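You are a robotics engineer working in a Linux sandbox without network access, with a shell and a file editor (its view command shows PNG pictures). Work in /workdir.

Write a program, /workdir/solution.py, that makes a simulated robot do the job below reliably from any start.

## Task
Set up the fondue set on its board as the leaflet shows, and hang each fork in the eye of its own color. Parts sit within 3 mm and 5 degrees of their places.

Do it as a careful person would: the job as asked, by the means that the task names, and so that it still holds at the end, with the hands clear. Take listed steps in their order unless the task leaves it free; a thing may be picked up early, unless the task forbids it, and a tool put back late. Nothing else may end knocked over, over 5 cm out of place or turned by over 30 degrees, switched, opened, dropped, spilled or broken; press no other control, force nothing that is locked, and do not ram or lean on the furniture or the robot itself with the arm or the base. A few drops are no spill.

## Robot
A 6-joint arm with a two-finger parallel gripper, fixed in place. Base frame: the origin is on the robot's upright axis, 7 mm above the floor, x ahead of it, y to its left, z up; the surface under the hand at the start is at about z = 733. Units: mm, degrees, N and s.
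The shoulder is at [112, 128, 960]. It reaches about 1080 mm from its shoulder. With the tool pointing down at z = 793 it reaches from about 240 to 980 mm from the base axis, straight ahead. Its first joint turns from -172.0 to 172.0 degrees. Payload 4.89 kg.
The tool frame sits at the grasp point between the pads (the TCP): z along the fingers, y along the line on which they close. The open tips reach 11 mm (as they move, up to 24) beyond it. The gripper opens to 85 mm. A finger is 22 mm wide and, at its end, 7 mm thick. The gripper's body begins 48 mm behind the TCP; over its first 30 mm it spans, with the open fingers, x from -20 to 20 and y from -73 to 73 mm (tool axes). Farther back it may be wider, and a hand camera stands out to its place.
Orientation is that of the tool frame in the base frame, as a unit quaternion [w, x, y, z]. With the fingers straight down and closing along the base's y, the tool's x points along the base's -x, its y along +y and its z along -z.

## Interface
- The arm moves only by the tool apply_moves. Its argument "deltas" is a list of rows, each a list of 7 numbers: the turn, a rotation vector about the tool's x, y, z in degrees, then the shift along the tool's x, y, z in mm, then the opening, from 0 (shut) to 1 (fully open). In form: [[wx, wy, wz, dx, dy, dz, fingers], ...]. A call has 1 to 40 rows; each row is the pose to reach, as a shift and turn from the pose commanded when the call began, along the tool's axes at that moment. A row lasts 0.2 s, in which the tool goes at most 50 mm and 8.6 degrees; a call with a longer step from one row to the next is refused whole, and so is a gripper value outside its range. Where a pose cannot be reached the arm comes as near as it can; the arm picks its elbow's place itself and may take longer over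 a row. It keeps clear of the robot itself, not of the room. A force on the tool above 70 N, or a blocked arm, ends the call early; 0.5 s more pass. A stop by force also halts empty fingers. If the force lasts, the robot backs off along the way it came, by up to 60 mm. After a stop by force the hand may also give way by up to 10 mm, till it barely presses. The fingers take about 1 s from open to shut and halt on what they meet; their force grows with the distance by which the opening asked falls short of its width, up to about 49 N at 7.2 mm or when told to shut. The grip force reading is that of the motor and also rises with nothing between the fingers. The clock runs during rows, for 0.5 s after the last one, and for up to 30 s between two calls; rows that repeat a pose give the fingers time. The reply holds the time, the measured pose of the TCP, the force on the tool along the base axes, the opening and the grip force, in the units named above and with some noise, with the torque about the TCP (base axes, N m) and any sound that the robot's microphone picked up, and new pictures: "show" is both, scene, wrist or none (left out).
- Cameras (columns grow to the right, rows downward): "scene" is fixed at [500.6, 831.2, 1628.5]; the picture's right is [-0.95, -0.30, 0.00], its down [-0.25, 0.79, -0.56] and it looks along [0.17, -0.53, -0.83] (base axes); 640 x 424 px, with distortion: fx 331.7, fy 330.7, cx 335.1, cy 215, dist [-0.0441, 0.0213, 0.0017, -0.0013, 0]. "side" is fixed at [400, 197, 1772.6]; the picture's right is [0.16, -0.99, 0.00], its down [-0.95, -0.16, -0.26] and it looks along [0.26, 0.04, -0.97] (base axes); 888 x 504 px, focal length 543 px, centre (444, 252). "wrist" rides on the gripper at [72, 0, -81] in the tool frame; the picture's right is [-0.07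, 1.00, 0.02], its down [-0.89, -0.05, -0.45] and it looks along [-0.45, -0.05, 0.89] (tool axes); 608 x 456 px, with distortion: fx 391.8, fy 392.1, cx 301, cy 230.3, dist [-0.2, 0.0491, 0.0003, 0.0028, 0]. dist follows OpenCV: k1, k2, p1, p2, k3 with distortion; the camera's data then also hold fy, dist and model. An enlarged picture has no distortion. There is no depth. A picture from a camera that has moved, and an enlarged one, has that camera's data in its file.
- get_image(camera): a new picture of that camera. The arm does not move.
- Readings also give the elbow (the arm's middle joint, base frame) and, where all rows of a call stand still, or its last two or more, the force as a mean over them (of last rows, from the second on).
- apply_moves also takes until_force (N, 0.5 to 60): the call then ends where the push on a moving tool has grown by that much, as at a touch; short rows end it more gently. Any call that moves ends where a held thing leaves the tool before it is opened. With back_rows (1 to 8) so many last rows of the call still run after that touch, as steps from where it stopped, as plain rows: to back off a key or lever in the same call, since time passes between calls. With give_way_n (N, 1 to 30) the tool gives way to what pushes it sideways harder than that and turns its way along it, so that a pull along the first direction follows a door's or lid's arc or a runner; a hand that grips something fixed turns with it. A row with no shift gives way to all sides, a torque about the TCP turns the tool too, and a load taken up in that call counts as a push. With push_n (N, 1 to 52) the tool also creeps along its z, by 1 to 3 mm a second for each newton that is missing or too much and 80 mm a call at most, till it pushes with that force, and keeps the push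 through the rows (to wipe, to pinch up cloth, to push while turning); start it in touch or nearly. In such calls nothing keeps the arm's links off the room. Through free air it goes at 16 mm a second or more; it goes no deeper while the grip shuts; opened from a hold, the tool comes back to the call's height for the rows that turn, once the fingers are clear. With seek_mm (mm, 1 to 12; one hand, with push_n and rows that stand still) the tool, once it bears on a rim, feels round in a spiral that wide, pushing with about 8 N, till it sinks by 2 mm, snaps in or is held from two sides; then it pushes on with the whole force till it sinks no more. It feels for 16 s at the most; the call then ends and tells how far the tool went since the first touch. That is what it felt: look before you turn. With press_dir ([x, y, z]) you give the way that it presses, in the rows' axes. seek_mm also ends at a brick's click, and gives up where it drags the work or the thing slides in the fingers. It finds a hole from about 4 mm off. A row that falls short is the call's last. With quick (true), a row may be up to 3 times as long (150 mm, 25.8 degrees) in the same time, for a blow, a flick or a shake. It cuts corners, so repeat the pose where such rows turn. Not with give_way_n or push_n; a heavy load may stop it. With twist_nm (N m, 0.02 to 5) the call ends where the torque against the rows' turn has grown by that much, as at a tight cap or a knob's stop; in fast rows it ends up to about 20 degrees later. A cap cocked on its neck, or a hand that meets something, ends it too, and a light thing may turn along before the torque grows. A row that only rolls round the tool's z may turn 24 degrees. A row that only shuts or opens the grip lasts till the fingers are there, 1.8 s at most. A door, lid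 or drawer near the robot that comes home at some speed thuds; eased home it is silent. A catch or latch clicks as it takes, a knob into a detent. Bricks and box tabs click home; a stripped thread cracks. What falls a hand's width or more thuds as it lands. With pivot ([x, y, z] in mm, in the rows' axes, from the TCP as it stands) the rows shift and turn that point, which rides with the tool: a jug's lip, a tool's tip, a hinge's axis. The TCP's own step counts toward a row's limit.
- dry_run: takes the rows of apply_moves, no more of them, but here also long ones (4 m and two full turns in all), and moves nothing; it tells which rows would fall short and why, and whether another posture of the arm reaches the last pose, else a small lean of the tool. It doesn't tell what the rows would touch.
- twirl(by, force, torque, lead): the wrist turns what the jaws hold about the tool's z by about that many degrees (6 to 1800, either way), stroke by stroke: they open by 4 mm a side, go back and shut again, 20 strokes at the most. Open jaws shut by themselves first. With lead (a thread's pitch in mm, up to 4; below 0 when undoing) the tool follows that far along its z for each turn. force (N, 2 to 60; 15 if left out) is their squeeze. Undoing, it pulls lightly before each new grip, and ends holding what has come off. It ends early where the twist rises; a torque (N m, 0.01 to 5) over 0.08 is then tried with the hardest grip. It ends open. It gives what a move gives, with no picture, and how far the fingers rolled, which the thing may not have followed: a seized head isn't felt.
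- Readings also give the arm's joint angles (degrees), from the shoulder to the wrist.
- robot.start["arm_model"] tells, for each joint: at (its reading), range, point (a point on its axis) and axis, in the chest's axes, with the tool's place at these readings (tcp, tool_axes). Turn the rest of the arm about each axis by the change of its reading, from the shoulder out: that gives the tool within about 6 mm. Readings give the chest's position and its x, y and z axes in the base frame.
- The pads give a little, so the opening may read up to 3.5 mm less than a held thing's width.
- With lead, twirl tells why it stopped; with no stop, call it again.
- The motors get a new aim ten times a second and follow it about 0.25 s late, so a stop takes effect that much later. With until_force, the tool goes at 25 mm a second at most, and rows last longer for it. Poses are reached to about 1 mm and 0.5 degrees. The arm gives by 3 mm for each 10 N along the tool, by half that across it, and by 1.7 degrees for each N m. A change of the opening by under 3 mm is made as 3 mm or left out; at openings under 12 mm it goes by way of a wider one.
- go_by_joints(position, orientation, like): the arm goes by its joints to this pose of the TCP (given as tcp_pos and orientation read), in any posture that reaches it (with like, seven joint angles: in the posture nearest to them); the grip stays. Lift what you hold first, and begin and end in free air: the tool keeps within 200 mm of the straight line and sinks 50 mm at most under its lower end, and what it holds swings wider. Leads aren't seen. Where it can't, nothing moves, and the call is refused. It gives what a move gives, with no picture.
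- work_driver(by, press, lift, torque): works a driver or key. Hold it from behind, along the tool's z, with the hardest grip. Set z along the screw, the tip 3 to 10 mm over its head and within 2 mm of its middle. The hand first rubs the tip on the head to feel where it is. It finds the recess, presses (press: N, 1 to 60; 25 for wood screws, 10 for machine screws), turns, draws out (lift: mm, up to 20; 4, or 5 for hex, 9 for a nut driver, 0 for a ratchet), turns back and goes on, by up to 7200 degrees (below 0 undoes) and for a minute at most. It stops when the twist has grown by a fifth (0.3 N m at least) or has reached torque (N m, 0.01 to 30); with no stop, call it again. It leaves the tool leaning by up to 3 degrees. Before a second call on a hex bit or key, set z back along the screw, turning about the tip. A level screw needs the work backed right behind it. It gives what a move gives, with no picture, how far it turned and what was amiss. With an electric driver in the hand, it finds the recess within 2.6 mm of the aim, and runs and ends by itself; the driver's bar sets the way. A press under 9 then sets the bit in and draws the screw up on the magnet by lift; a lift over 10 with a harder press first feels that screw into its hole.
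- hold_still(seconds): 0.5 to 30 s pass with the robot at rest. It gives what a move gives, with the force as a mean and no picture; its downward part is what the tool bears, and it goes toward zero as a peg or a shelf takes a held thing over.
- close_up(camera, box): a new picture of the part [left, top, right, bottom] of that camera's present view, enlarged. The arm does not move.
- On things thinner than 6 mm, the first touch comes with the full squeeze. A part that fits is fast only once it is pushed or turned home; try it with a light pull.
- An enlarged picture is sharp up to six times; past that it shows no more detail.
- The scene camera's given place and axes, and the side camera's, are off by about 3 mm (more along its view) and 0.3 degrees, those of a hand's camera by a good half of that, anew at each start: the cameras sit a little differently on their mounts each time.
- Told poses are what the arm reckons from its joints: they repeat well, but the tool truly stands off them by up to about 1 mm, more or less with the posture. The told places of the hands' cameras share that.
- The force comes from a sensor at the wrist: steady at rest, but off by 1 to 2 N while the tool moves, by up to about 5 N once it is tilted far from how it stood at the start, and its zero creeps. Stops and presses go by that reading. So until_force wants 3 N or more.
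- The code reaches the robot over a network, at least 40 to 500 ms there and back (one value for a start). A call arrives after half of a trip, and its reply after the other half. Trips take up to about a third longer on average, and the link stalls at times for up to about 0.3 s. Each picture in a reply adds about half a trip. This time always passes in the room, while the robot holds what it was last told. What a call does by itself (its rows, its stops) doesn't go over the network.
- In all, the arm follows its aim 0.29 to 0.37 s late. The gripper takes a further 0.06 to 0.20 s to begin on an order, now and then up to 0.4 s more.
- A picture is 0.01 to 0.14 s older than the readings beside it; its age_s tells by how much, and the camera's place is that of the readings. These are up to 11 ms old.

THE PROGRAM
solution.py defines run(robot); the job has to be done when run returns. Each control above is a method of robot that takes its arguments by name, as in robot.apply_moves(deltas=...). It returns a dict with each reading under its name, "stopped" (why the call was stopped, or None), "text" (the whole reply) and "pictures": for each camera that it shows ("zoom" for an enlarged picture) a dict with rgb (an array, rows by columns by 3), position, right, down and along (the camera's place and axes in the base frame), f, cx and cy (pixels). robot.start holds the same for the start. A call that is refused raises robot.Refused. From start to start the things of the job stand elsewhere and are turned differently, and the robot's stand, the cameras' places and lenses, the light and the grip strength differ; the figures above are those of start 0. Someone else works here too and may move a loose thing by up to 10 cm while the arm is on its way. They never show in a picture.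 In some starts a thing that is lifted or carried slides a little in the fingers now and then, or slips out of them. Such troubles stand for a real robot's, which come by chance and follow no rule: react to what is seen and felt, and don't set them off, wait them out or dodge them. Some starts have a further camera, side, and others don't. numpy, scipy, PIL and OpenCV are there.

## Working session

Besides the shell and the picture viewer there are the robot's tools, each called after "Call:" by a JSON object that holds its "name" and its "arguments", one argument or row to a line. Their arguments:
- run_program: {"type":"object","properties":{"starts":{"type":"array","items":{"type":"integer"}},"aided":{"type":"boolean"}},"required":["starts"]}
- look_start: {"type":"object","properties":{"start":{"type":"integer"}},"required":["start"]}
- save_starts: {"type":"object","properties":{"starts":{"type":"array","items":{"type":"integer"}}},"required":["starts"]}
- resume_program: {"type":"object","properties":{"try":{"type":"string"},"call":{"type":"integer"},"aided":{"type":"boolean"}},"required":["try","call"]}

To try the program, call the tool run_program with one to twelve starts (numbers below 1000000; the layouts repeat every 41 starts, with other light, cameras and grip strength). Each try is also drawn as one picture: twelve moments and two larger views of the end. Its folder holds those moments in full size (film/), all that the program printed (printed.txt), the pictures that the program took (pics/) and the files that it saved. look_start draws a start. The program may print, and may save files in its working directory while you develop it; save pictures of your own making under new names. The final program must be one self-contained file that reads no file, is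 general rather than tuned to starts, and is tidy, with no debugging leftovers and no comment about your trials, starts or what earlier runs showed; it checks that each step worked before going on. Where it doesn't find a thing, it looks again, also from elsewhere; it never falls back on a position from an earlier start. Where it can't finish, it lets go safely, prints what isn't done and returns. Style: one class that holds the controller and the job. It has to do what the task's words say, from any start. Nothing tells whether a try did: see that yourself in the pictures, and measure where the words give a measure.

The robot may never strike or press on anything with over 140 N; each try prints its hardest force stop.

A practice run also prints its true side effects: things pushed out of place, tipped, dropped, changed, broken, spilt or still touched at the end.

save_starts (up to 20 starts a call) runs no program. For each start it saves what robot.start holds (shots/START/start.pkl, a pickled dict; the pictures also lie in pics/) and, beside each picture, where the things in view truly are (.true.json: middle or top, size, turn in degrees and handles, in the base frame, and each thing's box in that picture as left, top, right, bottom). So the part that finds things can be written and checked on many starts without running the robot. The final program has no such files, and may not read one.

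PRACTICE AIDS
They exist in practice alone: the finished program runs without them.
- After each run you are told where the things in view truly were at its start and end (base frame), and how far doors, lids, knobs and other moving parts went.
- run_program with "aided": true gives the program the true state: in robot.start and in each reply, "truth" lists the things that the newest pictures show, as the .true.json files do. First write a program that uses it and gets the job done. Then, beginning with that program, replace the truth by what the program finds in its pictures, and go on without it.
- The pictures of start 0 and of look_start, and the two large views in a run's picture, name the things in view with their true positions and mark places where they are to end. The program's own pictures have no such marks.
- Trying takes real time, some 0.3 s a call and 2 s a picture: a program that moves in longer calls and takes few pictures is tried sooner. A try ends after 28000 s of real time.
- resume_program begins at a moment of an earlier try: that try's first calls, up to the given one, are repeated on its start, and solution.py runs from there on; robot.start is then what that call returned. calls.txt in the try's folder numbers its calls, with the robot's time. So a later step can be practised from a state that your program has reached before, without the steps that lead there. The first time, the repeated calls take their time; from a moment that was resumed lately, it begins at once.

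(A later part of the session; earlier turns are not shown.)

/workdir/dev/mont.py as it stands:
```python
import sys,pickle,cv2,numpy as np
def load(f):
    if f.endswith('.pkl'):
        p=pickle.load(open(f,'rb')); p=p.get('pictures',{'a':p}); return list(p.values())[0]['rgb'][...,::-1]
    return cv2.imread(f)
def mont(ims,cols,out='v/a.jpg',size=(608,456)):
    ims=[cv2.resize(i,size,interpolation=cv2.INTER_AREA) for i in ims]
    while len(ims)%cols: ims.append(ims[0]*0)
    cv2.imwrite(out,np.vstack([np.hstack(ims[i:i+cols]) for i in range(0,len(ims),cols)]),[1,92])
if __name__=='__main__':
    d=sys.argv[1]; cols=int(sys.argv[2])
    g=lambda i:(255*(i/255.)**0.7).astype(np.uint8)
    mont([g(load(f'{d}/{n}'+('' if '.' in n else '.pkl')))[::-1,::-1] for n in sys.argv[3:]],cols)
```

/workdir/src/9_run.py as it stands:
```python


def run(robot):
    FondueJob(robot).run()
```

```bash
cd /workdir && cat src/4_fit.py src/5_search.py
```

```text
    # ------------------------------------------------------------------ fitting shapes to views

    def tone_map(self, view, tone):
        """How well each pixel of a view matches a tone, from 0 to 1."""
        if tone not in view.maps:
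            smooth = cv2.GaussianBlur(view.rgb.astype(np.float32), (0, 0), 0.8)
            hue, saturation, value = cv2.split(cv2.cvtColor(smooth, cv2.COLOR_RGB2HSV))
            level = max(float(np.percentile(value[::4, ::4], 65)), 40)
            if tone == "rgb":
                result = smooth / level
            elif tone == "vivid":
                result = np.max([self.tone_map(view, colour) for colour in self.COLOURS], 0)
            elif tone == "edge":
                slope = np.linalg.norm(np.gradient(smooth / level, axis=(0, 1)), axis=(0, 3))
                width = int(2 * view.lens[0, 0] / abs(view.pose[2, 3] - self.table)) | 1
                result = np.clip(cv2.dilate(slope, np.ones((width, width))) / 0.05 - 0.3, 0, 1)
            elif tone in ("black", "dark", "light"):
                if tone == "dark":              # on wood, the parts stand out by being dull
                    value = value * (1 + saturation)
                    level = max(float(np.percentile(value[::4, ::4], 65)), 40)
                around = cv2.blur(cv2.dilate(cv2.blur(value, (5, 5)), np.ones((61, 61))), (61, 61))
                share = value / np.clip(around, 0.6 * level, 1.1 * level)
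                none, full = {"black": (0.55, 0.38), "dark": (0.75, 0.5), "light": (0.55, 0.8)}[tone]
                result = (np.clip((share - none) / (full - none), 0, 1)
                          * np.clip((0.55 - saturation) / 0.2, 0, 1))
            else:
                middle, width, least = self.HUES[tone]
                result = (np.clip(3 - 3 * np.abs(self.wrapped(hue - middle)) / width, 0, 1)
                          * np.clip((saturation - least) / 0.15, 0, 1)
                          * np.clip((value * saturation / level - 0.08) / 0.08, 0, 1))
            view.maps[tone] = result.astype(np.float32)
        return view.maps[tone]

    def paint(self, view, camera, bodies):
        """A picture of the bodies, given as (shape, corners), with a number for each tone."""
        polygons, depths, tones = [], [], []
        size = np.array(view.usable.shape[::-1])
        for shape, corners in bodies:
            flat = self.project(view, corners, camera)[shape.faces]
            local = self.apply(self.inverse(camera), corners)[shape.faces]
            shown = (self.facing(flat) & (local[..., 2].min(1) > 10)
                     & np.all((flat.max(1) > 0) & (flat.min(1) < size), 1))
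            polygons.extend((flat[shown] * 16).round().astype(np.int32))
            depths.extend(np.linalg.norm(local[shown].mean(1), axis=1))
            tones.extend(shape.tones[shown].tolist())
        labels = np.zeros(view.usable.shape, np.uint8)
        for i in np.argsort(depths)[::-1]:
            cv2.fillConvexPoly(labels, polygons[i], tones[i], cv2.LINE_8, 4)
        return labels

    @staticmethod
    def facing(quads):
        a, b = quads[:, 2] - quads[:, 0], quads[:, 3] - quads[:, 1]
        return a[:, 0] * b[:, 1] - a[:, 1] * b[:, 0] < -1e-6

    def outline(self, view, camera, shape, corners, others):
        """Points along the visible outline of a shape, with their outward normals."""
        flat = self.project(view, corners, camera)
        front = self.facing(flat[shape.faces])
        left, right = front[shape.edges[:, 2]], front[shape.edges[:, 3]]
        chosen = (left != right) | (shape.creases & left)
        ends = np.where(left[:, None], shape.edges[:, :2], shape.edges[:, 1::-1])[chosen]
        spans = flat[ends[:, 1]] - flat[ends[:, 0]]
        lengths = np.minimum(np.linalg.norm(spans, axis=1), 2000)
        total = np.cumsum(lengths)
        spacing = np.clip(lengths.sum() / 300, 1.5, 5)
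        marks = np.arange(spacing / 2, lengths.sum() - 1e-3, spacing)
        edge = np.searchsorted(total, marks)
        share = (1 - (total[edge] - marks) / lengths[edge])[:, None]
        ends = ends[edge]
        points = corners[ends[:, 0]] * (1 - share) + corners[ends[:, 1]] * share
        pixels = self.project(view, points, camera)
        normals = spans[edge, ::-1] * (-1, 1) / np.linalg.norm(spans[edge], axis=1, keepdims=True)
        tones = shape.tones[shape.edges[chosen, 2]][edge]
        labels = self.paint(view, camera, [(shape, corners), *others])
        keep = self.sample(labels, (pixels - 1.2 * normals).round()) == tones
        for offset in (2, 3.5):
            keep &= (shape.creases[chosen][edge]
                     | (self.sample(labels, (pixels + offset * normals).round()) != tones))
        if self.board is not None:
            keep &= ~self.behind_board(camera[:3, 3], points)
        for offset in (-4, 4):
            keep &= self.sample(view.usable, (pixels + offset * normals).round()) > 0
        return Record(ends=ends[keep], share=share[keep], pixels=pixels[keep],
                      normals=normals[keep], tones=tones[keep], spacing=spacing)

    def behind_board(self, eye, points):
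        """Which points the board's edge hides from an eye."""
        eye, points = (self.apply(self.inverse(self.board), p) / self.scale for p in (eye, points))
        crossings = points + (eye - points) * (16 - points[:, 2:]) / (eye[2] - points[:, 2:])
        return (points[:, 2] < 11) & np.all(np.abs(crossings[:, :2]) < (125, 90), 1)

    def find_edges(self, view, line, reach):
        """For each point of an outline: how far off the picture's edge lies, and its strength."""
        steps = np.arange(-int(reach) - 4, int(reach) + 5)
        spots = line.pixels[:, None] + steps[:, None] * line.normals[:, None]
        along = line.normals[:, None, ::-1] * (1.2, -1.2)
        colours = sum(self.sample(self.tone_map(view, "rgb"), spots + side * along)
                      for side in (-1, 0, 1)) / 3
        slope = np.gradient(colours, axis=1)
        strength = np.linalg.norm(slope, axis=2)
        weight = np.ones_like(strength)
        for index in np.unique(line.tones):
            rows, tone = line.tones == index, self.TONES[index]
            if tone == "dark":
                strength[rows] = np.maximum(np.gradient(colours[rows].max(2), axis=1), 0) * 1.5
            elif tone != "steel":
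                match = self.sample(self.tone_map(view, tone), spots[rows])
                weight[rows] = np.clip(0.1 + np.roll(match, 2, 1)
                                       - 0.7 * np.roll(match, -3, 1), 0.02, 1)
        usable = ndimage.minimum_filter1d(self.sample(view.usable, spots.round()), 7, axis=1)
        before, after = np.roll(strength, 1, 1), np.roll(strength, -1, 1)
        peaks = (strength >= before) & (strength > after) & (np.abs(steps) <= reach) & (usable > 0)
        rated = strength * weight * peaks
        best = np.arange(len(spots)), np.argmax(np.sqrt(rated) * np.exp(-(steps / reach) ** 2), 1)
        curve = np.maximum(2 * strength[best] - before[best] - after[best], 1e-6)
        fraction = np.clip((after[best] - before[best]) / (2 * curve), -0.5, 0.5)
        return steps[best[1]] + fraction, rated[best]

    def adjust(self, views, shape, model, spread, reaches, others=()):
        """Finds the numbers with which a model's outline lies on the edges in the views.

        The model turns the numbers into the shape's corners and the cameras' poses. The numbers
        are expected within spread of zero, and edges are sought over the reaches (mm) in turn.
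        """
        spread = np.asarray(spread, float)
        basis = np.diag(spread)[spread > 0]
        state, normal = np.zeros(len(basis)), np.eye(len(basis))
        nothing = Record(values=0 * spread, doubt=spread, support=0.0, supports=[0.0] * len(views),
                         seen=[0.0] * len(views))

        def offsets(state):
            corners, cameras = model(state @ basis)
            return np.concatenate([
                np.sum((self.project(view, corners[line.ends[:, 0]] * (1 - line.share)
                                     + corners[line.ends[:, 1]] * line.share, camera)
                        - line.pixels) * line.normals, 1)
                for view, camera, line in zip(views, cameras, lines)])

        for reach in reaches:
            corners, cameras = model(state @ basis)
            lines = [self.outline(view, camera, shape, corners, others)
                     for view, camera in zip(views, cameras)]
            counts = [len(line.pixels) for line in lines]
            if sum(counts) < 12:
                return nothing
            sizes = [max(self.pixel_size(view, corners.mean(0)), 0.04) for view in views]
            found, strength = np.concatenate(
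                [self.find_edges(view, line, np.clip(reach / size, 2.5, 60))
                 for view, line, size in zip(views, lines, sizes) if len(line.pixels)], axis=1)
            size = np.repeat(sizes, counts)
            trust = (np.clip(strength / 0.05 - 0.1, 0, 1)       # a view's points err together
                     * np.minimum(30 / np.repeat(counts, counts), 1))
            probe = offsets(state)
            slopes = np.stack([offsets(state + 1e-3 * unit) - probe
                               for unit in np.eye(len(state))], 1) / 1e-3
            change = np.zeros_like(state)
            for slack in (1, 0.6, 0.4, 0.3, 0.25):
                misfit = found - slopes @ change
                weight = trust / (1 + (misfit / np.maximum(slack * reach / size, 0.7)) ** 2) ** 2
                weighted = slopes.T * weight / (1 + 0.15 / size) ** 2
                normal = weighted @ slopes + np.eye(len(state))
                change = np.linalg.solve(normal, weighted @ found - state)
            state = state + change
        good = (np.abs(found - slopes @ change) < 0.8 + 0.3 / size) & (strength > 0.02)
        return Record(values=state @ basis, support=good.mean(),
                      doubt=np.sqrt(np.diag(np.linalg.inv(normal))) @ basis,
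                      supports=[part.mean() if len(part) else 0.0
                                for part in np.split(good, np.cumsum(counts)[:-1])],
                      seen=[len(line.pixels) * line.spacing * size
                            for line, size in zip(lines, sizes)])

    def body(self, kind, pose):
        shape = self.shapes[kind]
        return shape, self.apply(pose, shape.corners * self.scale)

    def fit(self, views, kind, pose, spread, reaches, others=(), axes=None):
        """Refines a part's pose by shifts and turns, within spread, along the given axes."""
        if axes is None:
            axes = self.pose(pose[:3, 3])
        local = self.inverse(axes) @ pose

        def moved(values):
            return axes @ self.pose(values[:3], values[3:]) @ local

        def model(values):
            return self.body(kind, moved(values))[1], [view.pose for view in views]

        result = self.adjust(views, self.shapes[kind], model, spread, reaches, others)
        result.pose = moved(result.values)
        return result

    # ------------------------------------------------------------------ finding things in views

    def probes(self, kind, upright=True):
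        """Groups of (tone, wanted, points): where a thing shows a tone and where it does not."""
        def circle(radius, height, count=12):
            return radius * self.direction(np.arange(count) * 360 / count + 15) + height * Z

        grid = self.box_corners
        if kind.endswith("fork"):
            colour = kind.split()[0]
            return [(colour, True, grid((0, -3, 3), (0,), (28, 5, 16, 40, 51))),
                    (colour, False, grid((-16, 16), (0,), (10, 28, 46))),
                    (colour, False, grid((0,), (0,), (-10, -14))),
                    (colour, False, grid((0,), (0,), (66, 70))),
                    ("edge", True, grid((0,), (0,), range(-70, -15, 9)))]
        if kind == "leg" and not upright:
            return [("dark", True, grid((0, -9, 9), (0,), (68, 56, 44))),
                    ("dark", True, grid((0, -9, 9), (0,), (4, 16, 28))),
                    ("dark", False, grid((-19, 19), (0,), (8, 40, 72))),
                    ("dark", False, grid((0, -9, 9), (0,), (-7, 87)))]
        if kind == "eyes":
            return [(colour, wanted, eye + circle(radius, 0, 8))
                    for wanted, radius in ((True, 9.5), (False, 22))
                    for colour, eye in zip(self.colours, self.EYES)]
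        if kind == "leaflet":
            def sheet(*spots):
                return [(u, v * 0.5, v * 0.866) for u, v in spots]
            return [("red", True, sheet((88, 60), (88, 34), (77, 48), (102, 48))),
                    ("red", True, sheet((-107, 72), (-54, 146), (43, 152))),
                    ("wood", True, sheet((123, 68), (123, 28), (67, 74), (-162, 212), (-96, 24))),
                    ("light", True, sheet((25, 56), (175, 48), (-25, 48), (-167, 48), (167, 80),
                                          (40, 18), (163, 24), (-15, 160), (-150, 162)))]
        return {
            "board": [("wood", True, grid((10, -105, 50), (0, -70, 70), (16,))),
                      ("wood", False, np.r_[grid((-90, 0, 90), (-115, 115), (0,)),
                                            grid((-150, 150), (-50, 50), (0,))]),
                      ("vivid", True, [eye + x * X for eye in self.EYES for x in (-8, 8)]),
                      ("dark", True, [self.SEAT + r * self.direction(angle) + 28 * Z
                                      for angle in self.SOCKETS for r in (44, 52, 60)])],
            "cup": [("edge", True, circle(25.5, 28, 20)), ("edge", False, circle(52, 16)),
                    ("black", False, circle(21, 22)), ("vivid", False, circle(18, 22))],
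            "cover": [("dark", True, circle(23, 17)), ("light", True, circle(3, 17, 4)),
                      ("dark", False, circle(36, 12))],
            "ring": [("dark", True, circle(52, 8, 20)), ("dark", False, circle(36, 8)),
                     ("dark", False, circle(68, 8))],
            "pot": [("red", True, circle(56, 55)), ("red", False, circle(84, 50)),
                    ("red", True, grid((80, 95, 108, 118), (0,), (50,))),
                    ("red", False, grid((100, 115), (-22, 22), (50,)))],
            "lid": [("dark", True, circle(5, 33, 4)), ("red", True, circle(55, 10)),
                    ("red", False, circle(70, 9))],
            "leg": [("black", True, grid((0, -9, 9), (0,), (66, 52))),
                    ("dark", True, grid((0, -9, 9), (0,), (38, 24))),
                    ("black", False, grid((-20, 20), (0,), (50, 75))),
                    ("black", False, grid((-6, 6), (-12, 12), (78,))),
                    ("black", False, grid((-9, 9), (0,), (92,)))]}[kind]

    def anchored(self, kind, rest, size):
        """The place of the first probe of a thing that lies as in rest, and all probes from there."""
        probes = [(tone, wanted, self.apply(rest, np.multiply(points, size)))
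                  for tone, wanted, points in self.probes(kind, rest[2, 2] > 0.7)]
        anchor = probes[0][2][0]
        return anchor, [(tone, wanted, points - anchor) for tone, wanted, points in probes]

    def rate(self, views, probes, spots, turns=np.eye(3)):
        """How well the probes match with a thing at each spot and turn (a matrix), from 0 to 1."""
        scores = np.ones(len(spots))
        for tone, wanted, points in probes:
            live = scores > 0.1
            places = spots[live, None] + points @ (turns.T if turns.ndim == 2 else turns[live].swapaxes(1, 2))
            hits = seen = 0
            for view in views:
                pixels = self.project(view, places)
                usable = self.sample(view.usable, pixels)
                match = self.sample(self.tone_map(view, tone), pixels)
                hits = hits + ((match if wanted else 1 - match) * usable).sum(1)
                seen = seen + usable.sum(1)
            scores[live] *= hits / np.maximum(seen, 0.7 * len(points))
            scores[~live] = 0
        return scores

    @staticmethod
    def matrices(turns):
        return Rotation.from_rotvec(turns, degrees=True).as_matrix()

    def scan(self, views, kind, rest, centre, radius, size=None):
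        """The likeliest poses, with their scores, of a thing that lies on the table as in rest."""
        grid = {"board": 8, "leaflet": 10, "pot": 6, "lid": 5, "cup": 2}.get(kind, 3)
        stride = 360 if kind in self.ROUND else 4 if kind in ("board", "eyes", "leaflet") else 10
        anchor, probes = self.anchored(kind, rest, size or self.scale)
        steps = np.arange(-radius, radius + grid, grid)
        spots = np.meshgrid(centre[0] + steps, centre[1] + steps, self.table + anchor[2])
        spots = np.stack(spots, -1).reshape(-1, 3)
        spots = spots[np.abs(np.hypot(*(spots - self.arm.base)[:, :2].T) - 750) < 470]
        if size is None:
            spots = spots[(np.hypot(*(spots - centre)[:, :2].T) < radius) & ~self.off_limits(spots)]
        spots = spots[self.rate(views, [(probes[0][0], True, np.zeros((1, 3)))], spots) > 0.4]
        turns = np.arange(0, 360, stride)
        table = np.array([self.rate(views, probes, spots, self.matrices(a * Z)) for a in turns])
        scores, turns = table.max(0), turns[table.argmax(0)]
        around = self.box_corners(*[np.linspace(-1, 1, 7)] * 3)
        found = []
        count, apart = (18, 9) if kind == "leg" and rest[2, 2] > 0.7 else (6, 12 + 3 * grid)
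        while len(found) < count and len(spots) and scores.max() > 0.1:
            best = scores.argmax()
            near = spots[best] + around * (grid, grid, 0)
            swung = turns[best] * Z + around * (0, 0, stride % 360)
            fine = self.rate(views, probes, near, self.matrices(swung))
            weights = (fine / fine.max()) ** 20
            pose = self.pose(np.average(near, 0, weights), np.average(swung, 0, weights))
            found.append((fine.max(), pose @ self.pose(-anchor) @ rest))
            scores[np.linalg.norm(spots - spots[best], axis=1) < apart] = 0
        return sorted(found, key=lambda item: -item[0])

    def rummage(self, views, kind, centre, radius):
        """The likeliest poses, with their scores, of a part that may lie at any height and slant."""
        slim = kind.endswith(self.SLIM)
        rest = self.turn(90 * slim * X)
        anchor, probes = self.anchored(kind, rest, self.scale)
        spots = self.random.uniform((-radius, -radius, 0), (radius, radius, 200), (20 * radius ** 2, 3))
        spots += (*centre[:2], self.table)
        spots = spots[(np.hypot(*(spots - centre)[:, :2].T) < radius) & ~self.off_limits(spots)]
        spots = spots[self.rate(views, [(probes[0][0], True, np.zeros((1, 3)))], spots) > 0.55]
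        if not len(spots):
            return []
        spots = self.random.choice(spots, 60000)
        turns = (self.matrices(self.random.uniform(0, 360, spots.shape) * Z)
                 @ self.matrices(self.random.standard_t(2, spots.shape) * (25, 20, 0)))
        best = np.argsort(-self.rate(views, probes, spots, turns))[:300]
        spots, turns = spots[best], turns[best]
        for spread in np.geomspace(5, 0.7, 10):
            moves = self.random.normal(0, spread, (2, 30, 3)) * (np.arange(30) > 0)[:, None]
            spots = (spots[:, None] + moves[0]).reshape(-1, 3)
            turns = (turns[:, None] @ self.matrices(2.5 * moves[1])).reshape(-1, 3, 3)
            scores = self.rate(views, probes, spots, turns)
            best = np.arange(0, len(spots), 30) + scores.reshape(-1, 30).argmax(1)
            spots, turns, scores = spots[best], turns[best], scores[best]
        middles, found = spots - turns @ anchor, []
        while len(found) < 8 and scores.max() > 0.15:
            best = scores.argmax()
            pose = self.pose(middles[best])
            pose[:3, :3] = turns[best]
            found.append((scores[best], pose @ rest))
            scores[np.linalg.norm(middles - middles[best], axis=1) < 7] = 0
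        return found

    def veiled(self, view, kind, bodies):
        """The view as the probes of a kind see it when they make little of the known bodies."""
        labels, maps = self.paint(view, view.pose, bodies), {}
        width = int(3 * view.lens[0, 0] / abs(view.pose[2, 3] - self.table)) | 1
        for tone, _, _ in self.probes(kind):
            shade = {"black": "dark", "light": "steel"}.get(tone, tone)
            alike = labels > 0 if tone == "edge" else labels == self.TONES.index(shade)
            veil = cv2.dilate(alike.astype(np.float32), np.ones((width, width)))
            maps[tone] = self.tone_map(view, tone) * (1 - 0.6 * veil)
        return Record(**{**vars(view), "maps": maps})

    def detect(self, views, kind, spots, spread, others):
        """Fits of a kind of part to likely spots, given as (score, pose), each with a new score."""
        found = []
        for score, pose in spots:
            fit = self.fit(views, kind, pose, spread, (6, 4, 3, 2, 1),
                           others + self.holder(kind, pose),
                           self.pose(pose[:3, 3], self.heading(pose[:3, 0]) * Z))
            fit.match, fit.score = score, score * fit.support ** 2
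            found.append(fit)
        return found

    def holder(self, kind, pose):
        """The slot of the rack, which hides the foot of a leg that stands in it."""
        racked = kind == "leg" and pose[2, 2] > 0.9 and 3 < pose[2, 3] - self.table < 8
        return [self.body("slot", pose)] if racked else []

    def off_limits(self, points):
        """Which points lie behind the leaflet, or so far before it that they are off the table."""
        if self.leaflet is None:
            return np.zeros(len(points), bool)
        x, y, _ = self.apply(self.inverse(self.leaflet.pose), points).T
        return (y > 0) & (np.abs(x) < 200 * self.leaflet.size + 0.3 * y) | (y < -520)

    def fit_sized(self, views, kind, pose, size, spread, reaches, trim=(0, 0)):
        """Fits a thing's place, heading and size; with trim, also the camera's place and aim."""
        shape = self.shapes[kind]

        def unpack(values):
            return (pose @ self.pose(values[:3], values[3] * Z), size + values[4],
                    self.pose(values[5:8], values[8:]))

        def model(values):
            place, scale, change = unpack(values)
            return self.apply(place, shape.corners * scale), [view.pose @ change for view in views]

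        spread = np.r_[spread, np.repeat(trim, 3)]
        result = self.adjust(views, shape, model, spread, reaches)
        result.pose, result.size, result.trim = unpack(result.values)
        return result

    def spot_leaflet(self, views):
        found = [(score, size, pose) for size in (0.96, 1.01, 1.06, 1.11)
                 for score, pose in self.scan(views, "leaflet", np.eye(4), self.board[:3, 3], 450,
                                              size)[:1] if score > 0.25]
        fits = [(score, self.fit_sized(views, "leaflet", pose, size, (15, 15, 0, 5, 0.06),
                                       (10, 6, 4, 2))) for score, size, pose in found]
        return max(fits, key=lambda item: item[0] * item[1].support, default=(0, None))[1]

    def spot_board(self, view, centre, radius):
        fits = [self.fit_sized([view], "board", pose, self.scale, (8, 8, 2, 4, 0.02),
                               (10, 6, 4, 2, 1.5))
                for _, pose in self.scan([view], "board", np.eye(4), centre, radius)[:3]]
        return max((fit for fit in fits if fit.support > 0.6), key=lambda fit: fit.support,
                   default=None)

    def read_eyes(self, views):
        """The colours of the eyes, in the order of EYES."""
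        ring = 9.5 * self.direction(np.arange(0, 360, 30))

        def match(eye, colour):
            points = self.apply(self.board, (eye + ring) * self.scale)
            return sum(self.sample(self.tone_map(view, colour), self.project(view, points)).mean()
                       for view in views)

        return max(itertools.permutations(self.COLOURS),
                   key=lambda order: sum(map(match, self.EYES, order)))
```

```bash
cd /workdir && cat dev/log_tail.py dev/drop_extra.py dev/drops.sh dev/build.sh
```

```text
import pickle, time, sys, traceback
np.set_printoptions(suppress=True, precision=1, linewidth=200)
class Spy:
    def __init__(s, robot): s.r=robot; s.start=robot.start; s.Refused=robot.Refused; s.truth=robot.start.get('truth') or []; s.n=0; s.time=0; s.log=open('log.txt','w',buffering=1); s.cpu=0
    def __getattr__(s, n):
        def f(**k):
            r=getattr(s.r,n)(**k); s.n+=1; s.time=r.get('time',s.time)
            if r.get('truth'): names={t['name'] for t in r['truth']}; s.truth=[t for t in s.truth if t['name'] not in names]+r['truth']
            if r.get('stopped'): print(f'    #{s.n} stop', r['stopped'][:40 if 'as was asked' in r['stopped'] else 300], r.get('contact_force'), 'gap', r.get('finger_gap'), 'tcp', r.get('tcp_pos'), file=s.log)
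            return r
        return f
class Dev(FondueJob):
    def L(s,*a): print(f'#{s.robot.n} t{s.robot.time:.0f} c{time.process_time():.0f}',*a,file=s.robot.log)
    def err(s,kind,P):
        c={'cup':(0,0,14),'cover':(0,0,8.7),'ring':(0,0,8),'pot':(32,0,31.5),'lid':(0,0,19.5),'leg':(0,0,40),'board':(0,0,58)}.get(kind,(0,0,-18))
        T=[t for t in s.robot.truth if t['name'].replace('fondue ','').endswith(kind)]
        if not T or P is None: return '-'
        m=s.apply(P,np.array(c)*s.scale); t=min(T,key=lambda t:np.linalg.norm(t['centre']-m))
        s.lasterr=np.linalg.norm(m-t['centre'])
        return f"err{m-t['centre']} tilt {s.angle(P[:3,2],Z):.1f}/{t['tilt']} yaw {s.heading(P[:,0]):.0f}/{t['yaw']:.0f}"
    def fit(s,views,kind,pose,*a,**k):
        r=super().fit(views,kind,pose,*a,**k); s.lastviews=views; s.fits=getattr(s,'fits',[])[-30:]+[r]; return r
    def state(s):
        return pickle.dumps({k:v for k,v in s.__dict__.items() if k not in('robot','shapes','surfaces','lastviews','fits','shots','overviews')})
    def snap(s,tag,state,views,things,**extra):
        name=f'{s.robot.n:03d}_{tag}'.replace(' ','_'); ims=[]
        for v in views:
            o=(255*(v.rgb[...,::-1]/255)**.75).astype(np.uint8).copy(); o[v.usable==0]=o[v.usable==0]//4*3+np.uint8([50,0,0])
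            for kind,P in things:
                if P is None: continue
                for p in s.outline(v,v.pose,*s.body(kind,P),()).pixels.round().astype(int): o[p[1],p[0]]=(255,255,0)
            ims.append(cv2.resize(o,(o.shape[1]*456//o.shape[0],456)))
        if ims: cv2.imwrite(name+'.jpg',np.hstack(ims),[1,88])
        V=[dict(v.__dict__,maps={},rgb=cv2.imencode('.jpg',v.rgb,[1,97,cv2.IMWRITE_JPEG_SAMPLING_FACTOR,cv2.IMWRITE_JPEG_SAMPLING_FACTOR_444])[1],usable=cv2.imencode('.png',v.usable)[1]) for v in views]
        pickle.dump(dict(state=state,views=V,truth=s.robot.truth,**extra),open(name+'.pkl','wb'))
    def view_of(s,*a):
        v=super().view_of(*a); s.shots=getattr(s,'shots',[])[-15:]+[v]; return v
    def calibrate(s):
        s.shots=[]
        try: r=super().calibrate(); s.L('board',s.err('board',s.board),'k %.3f'%s.scale,'table %.1f'%s.table,'trim',s.trim['wrist'][:3,3]); return r
        finally: s.snap('board',s.state(),s.shots[:4],[('board',s.board)])
    def track_board(s):
        s.shots=[]; s.fits=[]; st=s.state(); b=s.board; super().track_board(); s.L('  track',[int(f.support*100) for f in s.fits],s.board is not b and s.err('board',s.board)); s.snap('track',st,s.shots,[('board',s.board)])
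    def lay_aside(s,*a):
        s.L('  lay aside'); return super().lay_aside(*a)
    def explore(s):
        super().explore(); s.L('borders',[(round(s.heading(n)),round(o)) for n,o in s.borders],'fences',[round(o) for n,o in s.fences],'scenery',len(s.scenery)); s.snap('explore',s.state(),s.overviews+s.shots[-2:],[])
    def survey(s,*a):
        st=s.state(); super().survey(*a); s.snap('survey',st,a[0],[(p.kind,p.pose) for p in s.parts])
        s.L('survey missing',[p.kind for p in s.parts if p.pose is None],'leaflet',s.leaflet and round(s.leaflet.support,2),'fixed',s.fixed,'scenery',len(s.scenery),'WRONG',[p.kind for p in s.known() if s.robot.truth and s.err(p.kind,p.pose)!='-' and s.lasterr>8])
    def find(s,kind):
        s.shots=[]; st=s.state(); p=None
        try: p=super().find(kind); s.L('FIND',kind,s.err(kind,p.pose)); return p
        finally: s.snap('find_'+kind,st,s.shots,[(kind,p and p.pose)],kind=kind)
    def plan(s,part,*a,**k):
        g=super().plan(part,*a,**k); s.L('  plan',part.kind,g and 'cost %.0f/%.0f tilt %.0f gap %.0f'%(g.cost,g.total,s.angle(g.pick[:3,2],-Z),g.gap)); return g
    def set_fingers(s,gap):
        super().set_fingers(gap)
        if gap==0: s.shut=s.gap
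    def put_down(s,pose):
        p=s.held; super().put_down(pose); s.L('  put down tilt %.0f'%s.angle(p.pose[:3,2],Z),p.pose[:3,3])
    def take(s,part,grip):
        s.shots=[]; s.fits=[]; s.shut=-1
        try: super().take(part,grip)
        finally: s.L('  take',s.fits and np.array(s.fits[-1].supports)*100,s.err(part.kind,part.pose),'gap %.1f/%.1f'%(s.shut,grip.width),s.force); s.snap('take_'+part.kind,s.state(),s.shots,[(part.kind,part.pose)])
    def measure_grip(s,*a):
        s.shots=[]; s.fits=[]; st=s.state(); e=s.tool@s.grip; g=s.grip; r=super().measure_grip(*a); k=s.held.kind
        s.L('  held slid %.1f'%r,[int(f.support*100) for f in s.fits],'prior',s.err(k,e),'post',s.err(k,s.tool@s.grip)); s.snap('held_'+k,st,s.shots,[(k,s.tool@s.grip)]); return r
    def lower(s,pose,*a,**k):
        r=super().lower(pose,*a,**k); s.L('  lower short %.1f'%r,'xy',((s.tool@s.grip)-pose)[:2,3],'F',s.force); return r
    def examine(s,seat):
        s.shots=[]; s.fits=[]; st=s.state(); part=seat.part
        try: return super().examine(seat)
        finally:
            home=s.board@s.sized(seat.pose); s.L('  examine',part.kind,part.placed,seat.done,[int(f.support*100) for f in s.fits],'off',part.pose is not None and (s.inverse(home)@part.pose)[:3,3],s.err(part.kind,part.pose))
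            s.snap('exam_'+part.kind,st,s.shots,[(part.kind,part.pose)],seat=seat,index=[p is part for p in s.parts].index(True))
import builtins
def print(*a,**k):
    builtins.print(*a,**k)
    if not k: JOB.L('SETBACK',*a)
def run(robot):
    global JOB
    s=JOB=Dev(Spy(robot))
    try: s.run()
    finally: s.L('end')

Base=Dev
class Dev(Base):
    """drops each part once on its way, to practise the recovery"""
    KINDS=('leg','ring','pot','lid')
    def fork_order(s,seats): return super().fork_order(seats) if 'fork' in s.KINDS else []
    DATA=True
    def rise(s,h):
        s.rng=getattr(s,'rng',None) or np.random.default_rng()
        if s.held and s.held.kind.split()[-1] in s.KINDS and not getattr(s.held,'dropped',0) and s.rng.random()<.25: s.held.dropped=1; s.dropnow=.9
        return super().rise(h)
    def carry(s,pose):
        if s.held.kind.split()[-1] in s.KINDS and not getattr(s.held,'dropped',0): s.held.dropped=1; s.dropnow=.1
        return super().carry(pose)
    def follow(s,poses,**o):
        if getattr(s,'dropnow',False):
            i=int(s.rng.uniform(s.dropnow,1.0)*len(poses)); a=max(i-30,0); s.dropnow=False
            if a: super().follow(poses[:a])
            P=(poses+[poses[-1]]*6)[a:i+3]
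            rows=[np.r_[(*s.step(s.aim,p),0 if j+a<i else min(1,(s.hold.width+14)/85))].tolist() for j,p in enumerate(P)]
            s.note(s.robot.apply_moves(deltas=rows)); s.aim=s.tool.copy(); s.L('DROP',s.held.kind,i,len(poses),'from',s.tool[:3,3]); s.victim=s.held; s.lose_part()
        return super().follow(poses,**o)
    def track_board(s):
        super().track_board(); p=getattr(s,'victim',None); s.victim=None
        if p is not None and s.DATA:
            st=s.state(); V=s.look([s.middle(p)],300,(50,0,-50),360,24)
            T=[t for t in s.robot.truth if t['name'].replace('fondue ','').endswith(p.kind)]
            T=[t for t in T if all(np.linalg.norm(s.middle(q)-t['centre'])>8 for q in s.known(p))]
            if T:
                t=min(T,key=lambda t:np.linalg.norm(t['centre']-s.middle(p)))
                s.L('LIES',p.kind,'moved',t['centre']-s.middle(p),'onboard',s.apply(s.inverse(s.board),t['centre']),'tilt',t['tilt'])
                V+=s.look([t['centre']],max(t['size'])/2+35,(-60,0,60),290,26)
                s.snap('data_'+p.kind,st,V,[],kind=p.kind,t=t)
    def install(s,seat):
        try:
            if seat.tries>10: raise LookupError('too many tries')
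            super().install(seat)
        except LookupError as e:
            s.L('SKIP',e); s.seats=[x for x in s.seats if x is not seat and not (x.kind in {'cup':('cover',),'leg':('ring','pot','lid'),'ring':('pot','lid'),'pot':('lid',)}.get(seat.kind,()))]
            for p in s.parts:
                if p.kind=='leg' and p.fallen and not p.placed: s.parts=[q for q in s.parts if q is not p]; break
for f in runs/$1*/log.txt; do echo "== $f"; grep -E "LIES|FIND|SKIP|plan|lay aside|SETBACK" $f | grep -v "slipped" | awk '/LIES/{on=1} on' | sed -E -e 's/ t[0-9]+ c[0-9]+//' -e 's/moved \[[^]]*\] //' -e 's/ +/ /g' -e 's/ yaw.*//' -e 's/SETBACK [a-z ]*: /!/' -e 's/plan [a-z ]*(None|cost)/p \1/' -e 's/there is no good way to grip it/nogrip/' -e 's/FIND [a-z ]*err/F/' | awk '/LIES/{printf "\n%s", $0; n=0; next} n<'${2:-7}'{sub(/^#[0-9]+/,""); printf " |%s", $0; n++}'; echo; done
#!/bin/bash
cd /workdir; cat src/[0-8]*.py ${1:-src/9_run.py} > solution.py; python3 -m py_compile solution.py
```

```bash
cd /workdir && head -c 3800 runs/019_start8/log.txt; echo; echo =====; head -c 2500 runs/019_start9/log.txt; cat dev/data.py dev/t8.py dev/t13.py
```

```text
#27 t54 c2 board err[-0.2 -0.3 -0.5] tilt 0.0/0 yaw -68/-68 k 0.934 table 738.3 trim [-1.   0.4 -0.1]
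#29 t54 c17 survey missing [] leaflet 0.84 fixed ['scene', 'side'] scenery 0 WRONG []
#29 t54 c17 borders [(176, -448), (-94, 490), (-4, 879), (86, 526)] fences [495, 531] scenery 8916
#29 t54 c17 SETBACK cup: there is no free way for the arm
#30 t75 c17 SETBACK cup: there is no free way for the arm
#31 t77 c18 SETBACK cup: there is no free way for the arm
#32 t80 c18 SETBACK cup: there is no free way for the arm
#33 t82 c18 SETBACK cup: there is no free way for the arm
#38 t98 c18   track [85] False
#42 t109 c18 FIND cup err[-0.3 -0.   0.4] tilt 0.0/0 yaw 0/-127
#42 t109 c25   plan cup cost 16/20 tilt 20 gap 64
    #51 stop stopped in row 9: the force on the tool  [1.1, -1.1, 3.1] gap 64.3 tcp [534.5, 11.1, 784.5]
#51 t134 c25   take [91.7] err[-16.9 -55.8   0.4] tilt 0.0/0 yaw 0/-126 gap -1.0/50.5 [ 1.1 -1.1  3.1]
#51 t134 c25 SETBACK cup: the fingers met something on their way down
#56 t147 c25   track [87] False
#72 t187 c33 FIND cup err[ 0.1 -0.1  0.4] tilt 0.0/0 yaw 0/-126
#72 t187 c39   plan cup cost 16/20 tilt 20 gap 64
#79 t217 c39   take [90.1] err[ 0.3 -0.1  0.4] tilt 0.0/0 yaw 0/-126 gap 49.6/50.5 [ 1.9 -0.2  0.5]
#84 t222 c39   held slid 0.3 [95, 96] prior err[0.  0.5 0.1] tilt 0.1/0 yaw 30/-96 post err[-0.3  0.4  0.1] tilt 0.2/0 yaw 30/-96
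    #89 stop stopped in row 9: the force on the tool  [2.3, 0.2, -0.7] gap 49.6 tcp [682.2, 102.6, 793.7]
#89 t233 c39   lower short 0.2 xy [0.4 0.2] F [ 2.3  0.2 -0.7]
#95 t248 c40   examine cup True True [96, 96] off [-0.1  0.4  0.1] err[ 0.3 -0.3  0.4] tilt 0.1/0 yaw 30/-95
#99 t258 c40 FIND cover err[0.2 0.5 0.5] tilt 0.0/0 yaw 0/111
#99 t258 c44   plan cover cost 3/22 tilt 5 gap 64
#109 t285 c44   take [96.2] err[ 0.4 -0.1  0.5] tilt 0.0/0 yaw 0/111 gap 49.9/50.5 [-0.3  0.   0.9]
#114 t291 c45   held slid 0.4 [84, 91] prior err[ 0.1 -0.1 -0.2] tilt 0.1/0 yaw -15/96 post err[-0.1  0.1 -0. ] tilt 0.1/0 yaw -15/96
    #119 stop stopped in row 9: the force on the tool  [0.2, 0.8, 0.5] gap 49.9 tcp [676.6, 101.2, 803.3]
#119 t302 c45   lower short 0.3 xy [0. 0.] F [0.2 0.8 0.5]
#125 t316 c45   examine cover True True [87, 91] off [0.1 0.1 0.5] err[0.  0.3 0.6] tilt 0.1/0 yaw -15/97
#129 t326 c46 FIND leg err[0.5 0.4 0.4] tilt 0.0/0 yaw 71/65
#129 t326 c46   plan leg cost 0/5 tilt 0 gap 36
#136 t346 c46   take [90.2] err[ 0.7 -0.4  0.4] tilt 0.0/0 yaw 70/65 gap 22.7/22.4 [-0.1  0.5  0.3]
#138 t350 c46 DROP leg 2 23 from [ 624.7 -161.8  879.9]
#138 t350 c46 SETBACK leg: it has slipped out of the fingers
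#143 t362 c46   track [86] False
#149 t375 c46 LIES leg moved [ -7.  -38.1 -24.7] onboard [ 220.4 -167.3   12.7] tilt 105
#173 t438 c61 FIND leg err[-0.2  0.8  0.3] tilt 105.6/105 yaw -114/65
#177 t453 c61   examine cover True True [88, 91] off [0.1 0.2 0.2] err[0.2 0.4 0.3] tilt 0.0/0 yaw -15/97
#183 t470 c65 FIND leg err[-0.5  0.7  0.4] tilt 105.3/105 yaw -115/65
#183 t470 c67   plan leg None
#183 t470 c67   lay aside
#183 t470 c71   plan leg None
#183 t470 c82   plan leg cost 12/56 tilt 5 gap 36
#190 t511 c82   take [91.3] err[-0.5  0.7  0.4] tilt 105.3/105 yaw -115/65 gap 22.4/22.4 [-0.2  0.3 -0.3]
    #193 stop stopped in row 15: the force on the tool [1.2, 0.1, -0.3] gap 22.4 tcp [636.0, 239.0, 767.0]
#195 t527 c83   put down tilt 90 [659.1 243.1 741.7]
#201 t542 c86 FIND leg err[-0.1 -0.3  0.2] tilt 90.0/90 yaw -80/100
#201 t542 c86   plan leg cost 5/15 tilt 35 gap 36
#208 t566 c86   take [98.] err[ 0.2 -0.1  0.2] tilt 90.0/90 yaw -80/99 gap 22.4/22.4 [-2.4  0.9  1.4]
#210 t573 c86 DROP leg 14 25 from [680.  157.4 871.1]
#210 t573 c86 SETBACK leg: it has slipped out of the fingers
#215 t588 c87   track [85] False
#221 t600 c87 LIES leg moved [-124.   -75.5  -25. ] onboard [ -45
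=====
#27 t52 c3 board err[ 0.2 -0.4  0.4] tilt 0.0/0 yaw 4/4 k 0.925 table 747.8 trim [ 0.8  1.  -0.3]
#29 t52 c19 survey missing [] leaflet 0.84 fixed ['scene', 'side'] scenery 0 WRONG []
#29 t52 c19 borders [(178, -473), (-92, 471), (-2, 920), (88, 601)] fences [476, 606] scenery 8636
#29 t52 c19 SETBACK cup: there is no free way for the arm
#30 t74 c19 SETBACK cup: there is no free way for the arm
#31 t77 c19 SETBACK cup: there is no free way for the arm
#32 t79 c20 SETBACK cup: there is no free way for the arm
#37 t94 c20   track [88] False
#41 t104 c20 FIND cup err[-0.2 -0.1 -0.3] tilt 0.0/0 yaw 0/-22
#41 t104 c25   plan cup cost 16/18 tilt 20 gap 64
#48 t126 c26   take [89.5] err[ 0.2  0.1 -0.3] tilt 0.0/0 yaw 0/-22 gap 49.6/50.0 [-0.5 -0.1  0.1]
#53 t131 c26   held slid 0.5 [90, 89] prior err[ 0.1 -0.   0.1] tilt 0.2/0 yaw -15/-37 post err[-0.3  0.1  0. ] tilt 0.2/0 yaw -15/-37
    #55 stop stopped in row 9: the force on the tool  [-0.4, -0.7, -0.4] gap 49.6 tcp [706.2, 119.5, 803.1]
#55 t137 c26   lower short -0.1 xy [-0.2 -0.2] F [-0.4 -0.7 -0.4]
#61 t151 c26   examine cup True True [71, 75] off [-0.2 -0.3 -0. ] err[-0.9 -0.4  0.5] tilt 0.1/0 yaw -15/-37
#65 t160 c26 FIND cover err[ 0.3  0.3 -0.2] tilt 0.0/0 yaw 0/104
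#65 t160 c31   plan cover cost 3/20 tilt 5 gap 64
#75 t185 c31   take [98.] err[ 0.1 -0.5 -0.2] tilt 0.0/0 yaw 0/104 gap 49.3/50.0 [-0.3 -0.1  0.2]
#80 t190 c31   held slid 0.2 [91, 94] prior err[-0.2  0.3 -0. ] tilt 0.2/0 yaw 0/104 post err[-0.4  0.4  0.1] tilt 0.2/0 yaw 0/104
    #85 stop stopped in row 9: the force on the tool  [-0.4, -0.1, 0.9] gap 49.3 tcp [703.8, 121.4, 812.1]
#85 t200 c31   lower short 0.3 xy [ 0.2 -0.3] F [-0.4 -0.1  0.9]
#91 t214 c31   examine cover True True [67, 73] off [-0.  -0.7 -0. ] err[-0.7 -0.8  0. ] tilt 0.1/0 yaw 0/104
#95 t225 c32 FIND leg err[-0.4  0.3  0.4] tilt 0.0/0 yaw 111/110
#95 t225 c32   plan leg cost 0/3 tilt 0 gap 36
#105 t246 c32   take [91.5] err[0.3 0.4 0.4] tilt 0.0/0 yaw 111/110 gap 22.1/22.2 [ 0.  -0.4 -0.1]
#107 t252 c32 DROP leg 14 20 from [712.7 146.9 885.4]
#107 t252 c32 SETBACK leg: it has slipped out of the fingers
#112 t265 c32   track [86] False
#118 t276 c32 LIES leg moved [  -3.5 -138.8  -34.8] onboard [ -37.5 -114.1    2.2] tilt 90
#244 t633 c155 SETBACK Giving up: the leg was not found
#245 t646 c155 SETBACK Not done: leg, leg, leg, ring, pot, lid
#245 t646 c155 end
import sys,glob,pickle,time; sys.path[:0]=['/workdir','/workdir/dev']
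from solution import *; from tr import start
from mont import mont
np.set_printoptions(suppress=True,precision=2,linewidth=200)
STARTS=[3,5,7,12,15,17,18,19,24,28,31,32]
def load(n,run='006'):
    d=pickle.load(open(glob.glob(f'/workdir/runs/{run}_start{n}/data.pkl')[0],'rb'))
    s=FondueJob(Record(start=start(n))); V={}
    for e in d['log']:
        p=dict(e['picture']); p['rgb']=cv2.imdecode(p['rgb'],1); s.tool,s.gap,s.angles=e['tool'],e['gap'],e['angles']
        V.setdefault(e['tag'].split()[-1],[]).append(s.view_of(e['camera'],p))
    return s,V,d['truth']
def show(v):
    o=v.rgb[...,::-1].copy(); o[v.usable==0]=o[v.usable==0]//2+np.uint8([60,0,0]); return o
def overlay(s,v,shape,corners,cam=None,others=(),o=None):
    o=(255*(v.rgb[...,::-1]/255)**.75).astype(np.uint8).copy() if o is None else o
    L=s.outline(v,v.pose if cam is None else cam,shape,corners,others)
    for p in L.pixels.round().astype(int): o[p[1],p[0]]=(255,255,0); o[p[1],p[0]-1]=(255,255,0)
    return o
def calibrated(n):
    s,V,T=load(n); b=[t for t in T if 'board' in t['name']][0]
    r=s.spot_board(V['board'][0],b['centre'],60); r=s.fit_sized(V["board"][:3]+V["survey"],'board',r.pose,r.size,(8,8,8,2,.03),(10,6,4,2,1,.7),(2,.3))
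    s.board,s.scale,s.table=r.pose,r.size,r.pose[2,3]
    for vs in V.values():
        for v in vs:
            if v.camera=='wrist': v.pose=v.pose@r.trim
    return s,V,T
def replay(f):
    import re
    f=sorted(glob.glob('/workdir/runs/'+f))[0] if not f.startswith('/') else f
    d=pickle.load(open(f,'rb')); global _S
    if '_S' not in globals(): _S=FondueJob(Record(start=start(0)))
    s=_S; s.__dict__.update(pickle.loads(d['state'])); s.shapes['board']=s.board_shape(s.colours)
    V=[Record(**dict(v,rgb=cv2.imdecode(v['rgb'],1),usable=cv2.imdecode(v['usable'],0))) for v in d['views']]
    return s,V,d
def crop(s,v,p,mm,img=None,size=120):
    c=s.project(v,p); h=mm/s.pixel_size(v,np.array(p,float)); k=size/2/h
    return cv2.warpAffine(show(v) if img is None else img,np.array([[k,0,size/2-k*c[0]],[0,k,size/2-k*c[1]]]),(size,size),flags=cv2.INTER_CUBIC)
grey=lambda m: cv2.cvtColor((np.clip(m,0,1)*255).astype(np.uint8),cv2.COLOR_GRAY2BGR)
def topmap(s,pts=None,k=.45,marks=()):
    pts=s.obstacles() if pts is None else pts; o=np.full((int(1000*k),int(1400*k),3),255,np.uint8)
    uv=lambda p:(int((1000-p[1])*k),int((1300-p[0])*k))
    for p in pts[np.argsort(pts[:,2])]:
        c=cv2.applyColorMap(np.uint8([[min(255,max(0,p[2]-s.table))]]),cv2.COLORMAP_JET)[0,0].tolist(); cv2.circle(o,uv(p),1,c,-1)
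    for p in marks: cv2.circle(o,uv(p),3,(0,0,0),1)
    return o
from data import *
o=[]
for r in ('017_start3','017_start18','014_start4','017_start13','017_start22','017_start6','017_start12','015_start24'):
    _,V,d=replay(r+'/*survey.pkl'); s,_,_=replay(r+'/*find_cup.pkl'); s.scenery=np.zeros((0,3)); s.borders=[]; s.fences=[]
    W=[v for v in V if v.camera=='wrist']; s.calibrate=lambda:W; s.picture=lambda c:([v for v in V if v.camera==c]+V[:1])[0]
    t=time.time(); s.explore(); print(r,'%.0fs'%(time.time()-t),len(s.scenery),[p.pose[:2,3].round() for p in s.known() if p.kind=='leg'])
    G=s.board[:3,3]+np.stack(np.meshgrid(np.arange(500,-500,-5.),np.arange(850,-850,-5.),0,indexing='ij'),-1)[:,:,0]
    I=sum(s.sample(v.rgb*v.usable[...,None],s.project(v,G)).astype(float) for v in W)/np.maximum(1,sum(s.sample(v.usable,s.project(v,G)).astype(float) for v in W))[...,None]
    I=I[...,::-1].astype(np.uint8).copy(); I[abs(s.on_table(G))<3]=(255,0,0)
    for n,q in s.fences: I[abs(G@n-q)<3]=(0,0,255)
    I[cKDTree(s.tall_things(V)[:,:2].tolist()+s.scenery[:len(s.scenery)-len(s.surfaces['leaflet']),:2].tolist()+[[0,0]]).query(G[...,:2])[0]<4]=(255,0,255); o.append(I)
cv2.imwrite('v/a.jpg',np.vstack([np.hstack(o[:4]),np.hstack(o[4:])]))
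from t11 import *
def one(f):
    s,V,d=replay(f); k=d['kind']; t=d['t']; part=[p for p in s.known() if p.kind==k and p.fallen and not p.placed][-1]; part.pose=None
    s.fences=[(n,o-45*('/018' in f)) for n,o in s.fences]
    s.leeway=int(os.environ.get('LEE',0)); L=s.apply(s.leaflet.pose,s.surfaces['leaflet']*s.leaflet.size); s.scenery=np.r_[L,s.scenery[cKDTree(L[:,:2]).query(s.scenery[:,:2])[0]>45]]
    out=f.split('/')[-2][9:]+' '+f.split('/')[-1][:-4].replace('data_','')
    seen=s.identify(k,V[3:],np.array(t['centre']),60,.45)
    if not seen: return out+' UNSEEN'
    part=min(seen,key=lambda q:np.linalg.norm(s.middle(q)-t['centre'])); out+=' e%.1f'%np.linalg.norm(s.middle(part)-t['centre'])
    seat=[x for x in s.seats if x.kind==k and not x.done][0]; goals=s.goals(seat); rise=seat.depth*s.scale+s.POISE
    def take(part,grip): s.grip=s.inverse(grip.pick)@part.pose; s.G=grip
    s.take=take; s.put_down=lambda pose:None; t0=time.time()
    for i in range(4):
        C=why(s) if VERB else {}
        g=s.plan(part,goals,rise,np.inf if i else 120)
        if g: out+=' | go %.0f/%.0f'%(g.cost,g.total); break
        C.clear()
        if s.lay_aside(part,goals,rise): part.pose=s.G.goal; out+=' | %s w%.0f %.0f/%.0f'%('stand' if part.pose[2,2]>.9 else 'flat',s.G.width,s.G.cost,s.G.total)
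        elif i: out+=' | FAIL '+str(dict(C)); break
    return out+' %.0fs'%(time.time()-t0)
import os; VERB=os.environ.get('V')
if __name__=='__main__':
    from multiprocessing import Pool
    cv2.setNumThreads(1)
    fs=[f for g in sys.argv[1:] for f in sorted(glob.glob('/workdir/runs/'+g+'*.pkl'))]
    for l in Pool(2).imap(one,fs): print(l,flush=True)
```

```bash
cd /workdir && ls runs/019_start8 | head -20; ls shots | tr '\n' ' '; cat dev/mont.py dev/pick.py dev/tr.py dev/ed.py; python3 - <<'E'
import cv2,numpy as np,glob
ims=[cv2.imread(glob.glob(f'/workdir/shots/{n}/pics/*scene.png')[0]) for n in (5,8,9,12)]
cv2.imwrite('/workdir/v/a.jpg',np.vstack([np.hstack(ims[:2]),np.hstack(ims[2:])]))
E
```

```text
027_board.jpg
027_board.pkl
029_explore.jpg
029_explore.pkl
029_find_cup.pkl
029_survey.jpg
029_survey.pkl
038_track.jpg
038_track.pkl
042_find_cup.jpg
042_find_cup.pkl
051_take_cup.jpg
051_take_cup.pkl
056_track.jpg
056_track.pkl
072_find_cup.jpg
072_find_cup.pkl
079_take_cup.jpg
079_take_cup.pkl
084_held_cup.jpg
0 1 10 106 11 12 13 14 15 16 17 18 19 2 20 21 22 23 24 25 26 27 28 29 3 30 31 32 33 34 35 36 37 38 39 4 41 5 6 65 7 8 82 9 import sys,pickle,cv2,numpy as np
def load(f):
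    if f.endswith('.pkl'):
        p=pickle.load(open(f,'rb')); p=p.get('pictures',{'a':p}); return list(p.values())[0]['rgb'][...,::-1]
    return cv2.imread(f)
def mont(ims,cols,out='v/a.jpg',size=(608,456)):
    ims=[cv2.resize(i,size,interpolation=cv2.INTER_AREA) for i in ims]
    while len(ims)%cols: ims.append(ims[0]*0)
    cv2.imwrite(out,np.vstack([np.hstack(ims[i:i+cols]) for i in range(0,len(ims),cols)]),[1,92])
if __name__=='__main__':
    d=sys.argv[1]; cols=int(sys.argv[2])
    g=lambda i:(255*(i/255.)**0.7).astype(np.uint8)
    mont([g(load(f'{d}/{n}'+('' if '.' in n else '.pkl')))[::-1,::-1] for n in sys.argv[3:]],cols)
# montage of chosen views: args like 018_start0/144_data:4
import sys,glob,cv2,numpy as np
k=float(sys.argv[1]); n=int(sys.argv[2]); o=[]
for a in sys.argv[3:]:
    f,ix=a.split(':'); I=cv2.imread(sorted(glob.glob(f'/workdir/runs/{f}*.jpg'))[0])
    for i in ix.split(','):
        i=int(i); J=(I[:,i*608:(i+1)*608] if i>=0 else I[:,I.shape[1]+i*608:][:,:608]).copy(); J=np.pad(J,((0,0),(0,608-J.shape[1]),(0,0))); cv2.putText(J,f[4:24],(5,25),0,.8,(0,0,255),2); o.append(cv2.resize(J,None,fx=k,fy=k,interpolation=cv2.INTER_AREA))
o+=[o[0]*0]*(-len(o)%n)
cv2.imwrite('/workdir/v/a.jpg',np.vstack([np.hstack(o[i:i+n]) for i in range(0,len(o),n)]),[1,90])
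import json,pickle,glob,numpy as np,cv2
def truth(s):
    T={}
    for f in glob.glob(f'/workdir/shots/{s}/pics/*.true.json'):
        for t in json.load(open(f))['things']: T[t['name']+str(t['centre'])]=t
    return list(T.values())
def start(s): return pickle.load(open(f'/workdir/shots/{s}/start.pkl','rb'))
def true_pose(s,t):
    X,Y,Z=np.eye(3); k=s.scale; kind=t['name'].replace('fondue ','').replace('burner ','').replace('stand ','').replace('pot lid','lid')
    c={'cup':(0,0,14),'cover':(0,0,8.7),'ring':(0,0,8),'pot':(32,0,31.5),'lid':(0,0,19.5),'leg':(0,0,40),'board':(0,0,58)}.get(kind,(0,0,-18))
    return kind,s.pose(t['centre'],t['yaw']*Z*(kind not in s.ROUND or t['tilt']!=0),t['tilt']*X)@s.pose(-np.array(c)*k)
import re
def sub(f,a,b):
    p='/workdir/'+(f if '/' in f else __import__('glob').glob('src/'+f+'*')[0]); t=open(p).read(); assert t.count(a)==1,(t.count(a),a); open(p,'w').write(t.replace(a,b))
def method(name,text):
    """replace (or delete) a method wherever it is"""
    import glob
    for p in glob.glob('/workdir/src/*.py'):
        t=open(p).read(); m=re.search(r'(^    @\w+\n)?^    def %s\(.*?(?=^    (def |@|# ---|[A-Z_]+ = )|\Z)'%name,t,re.S|re.M)
        if m: open(p,'w').write(t[:m.start()]+(text.strip('\n')+'\n\n' if text else '')+t[m.end():]); return
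    raise KeyError(name)
```

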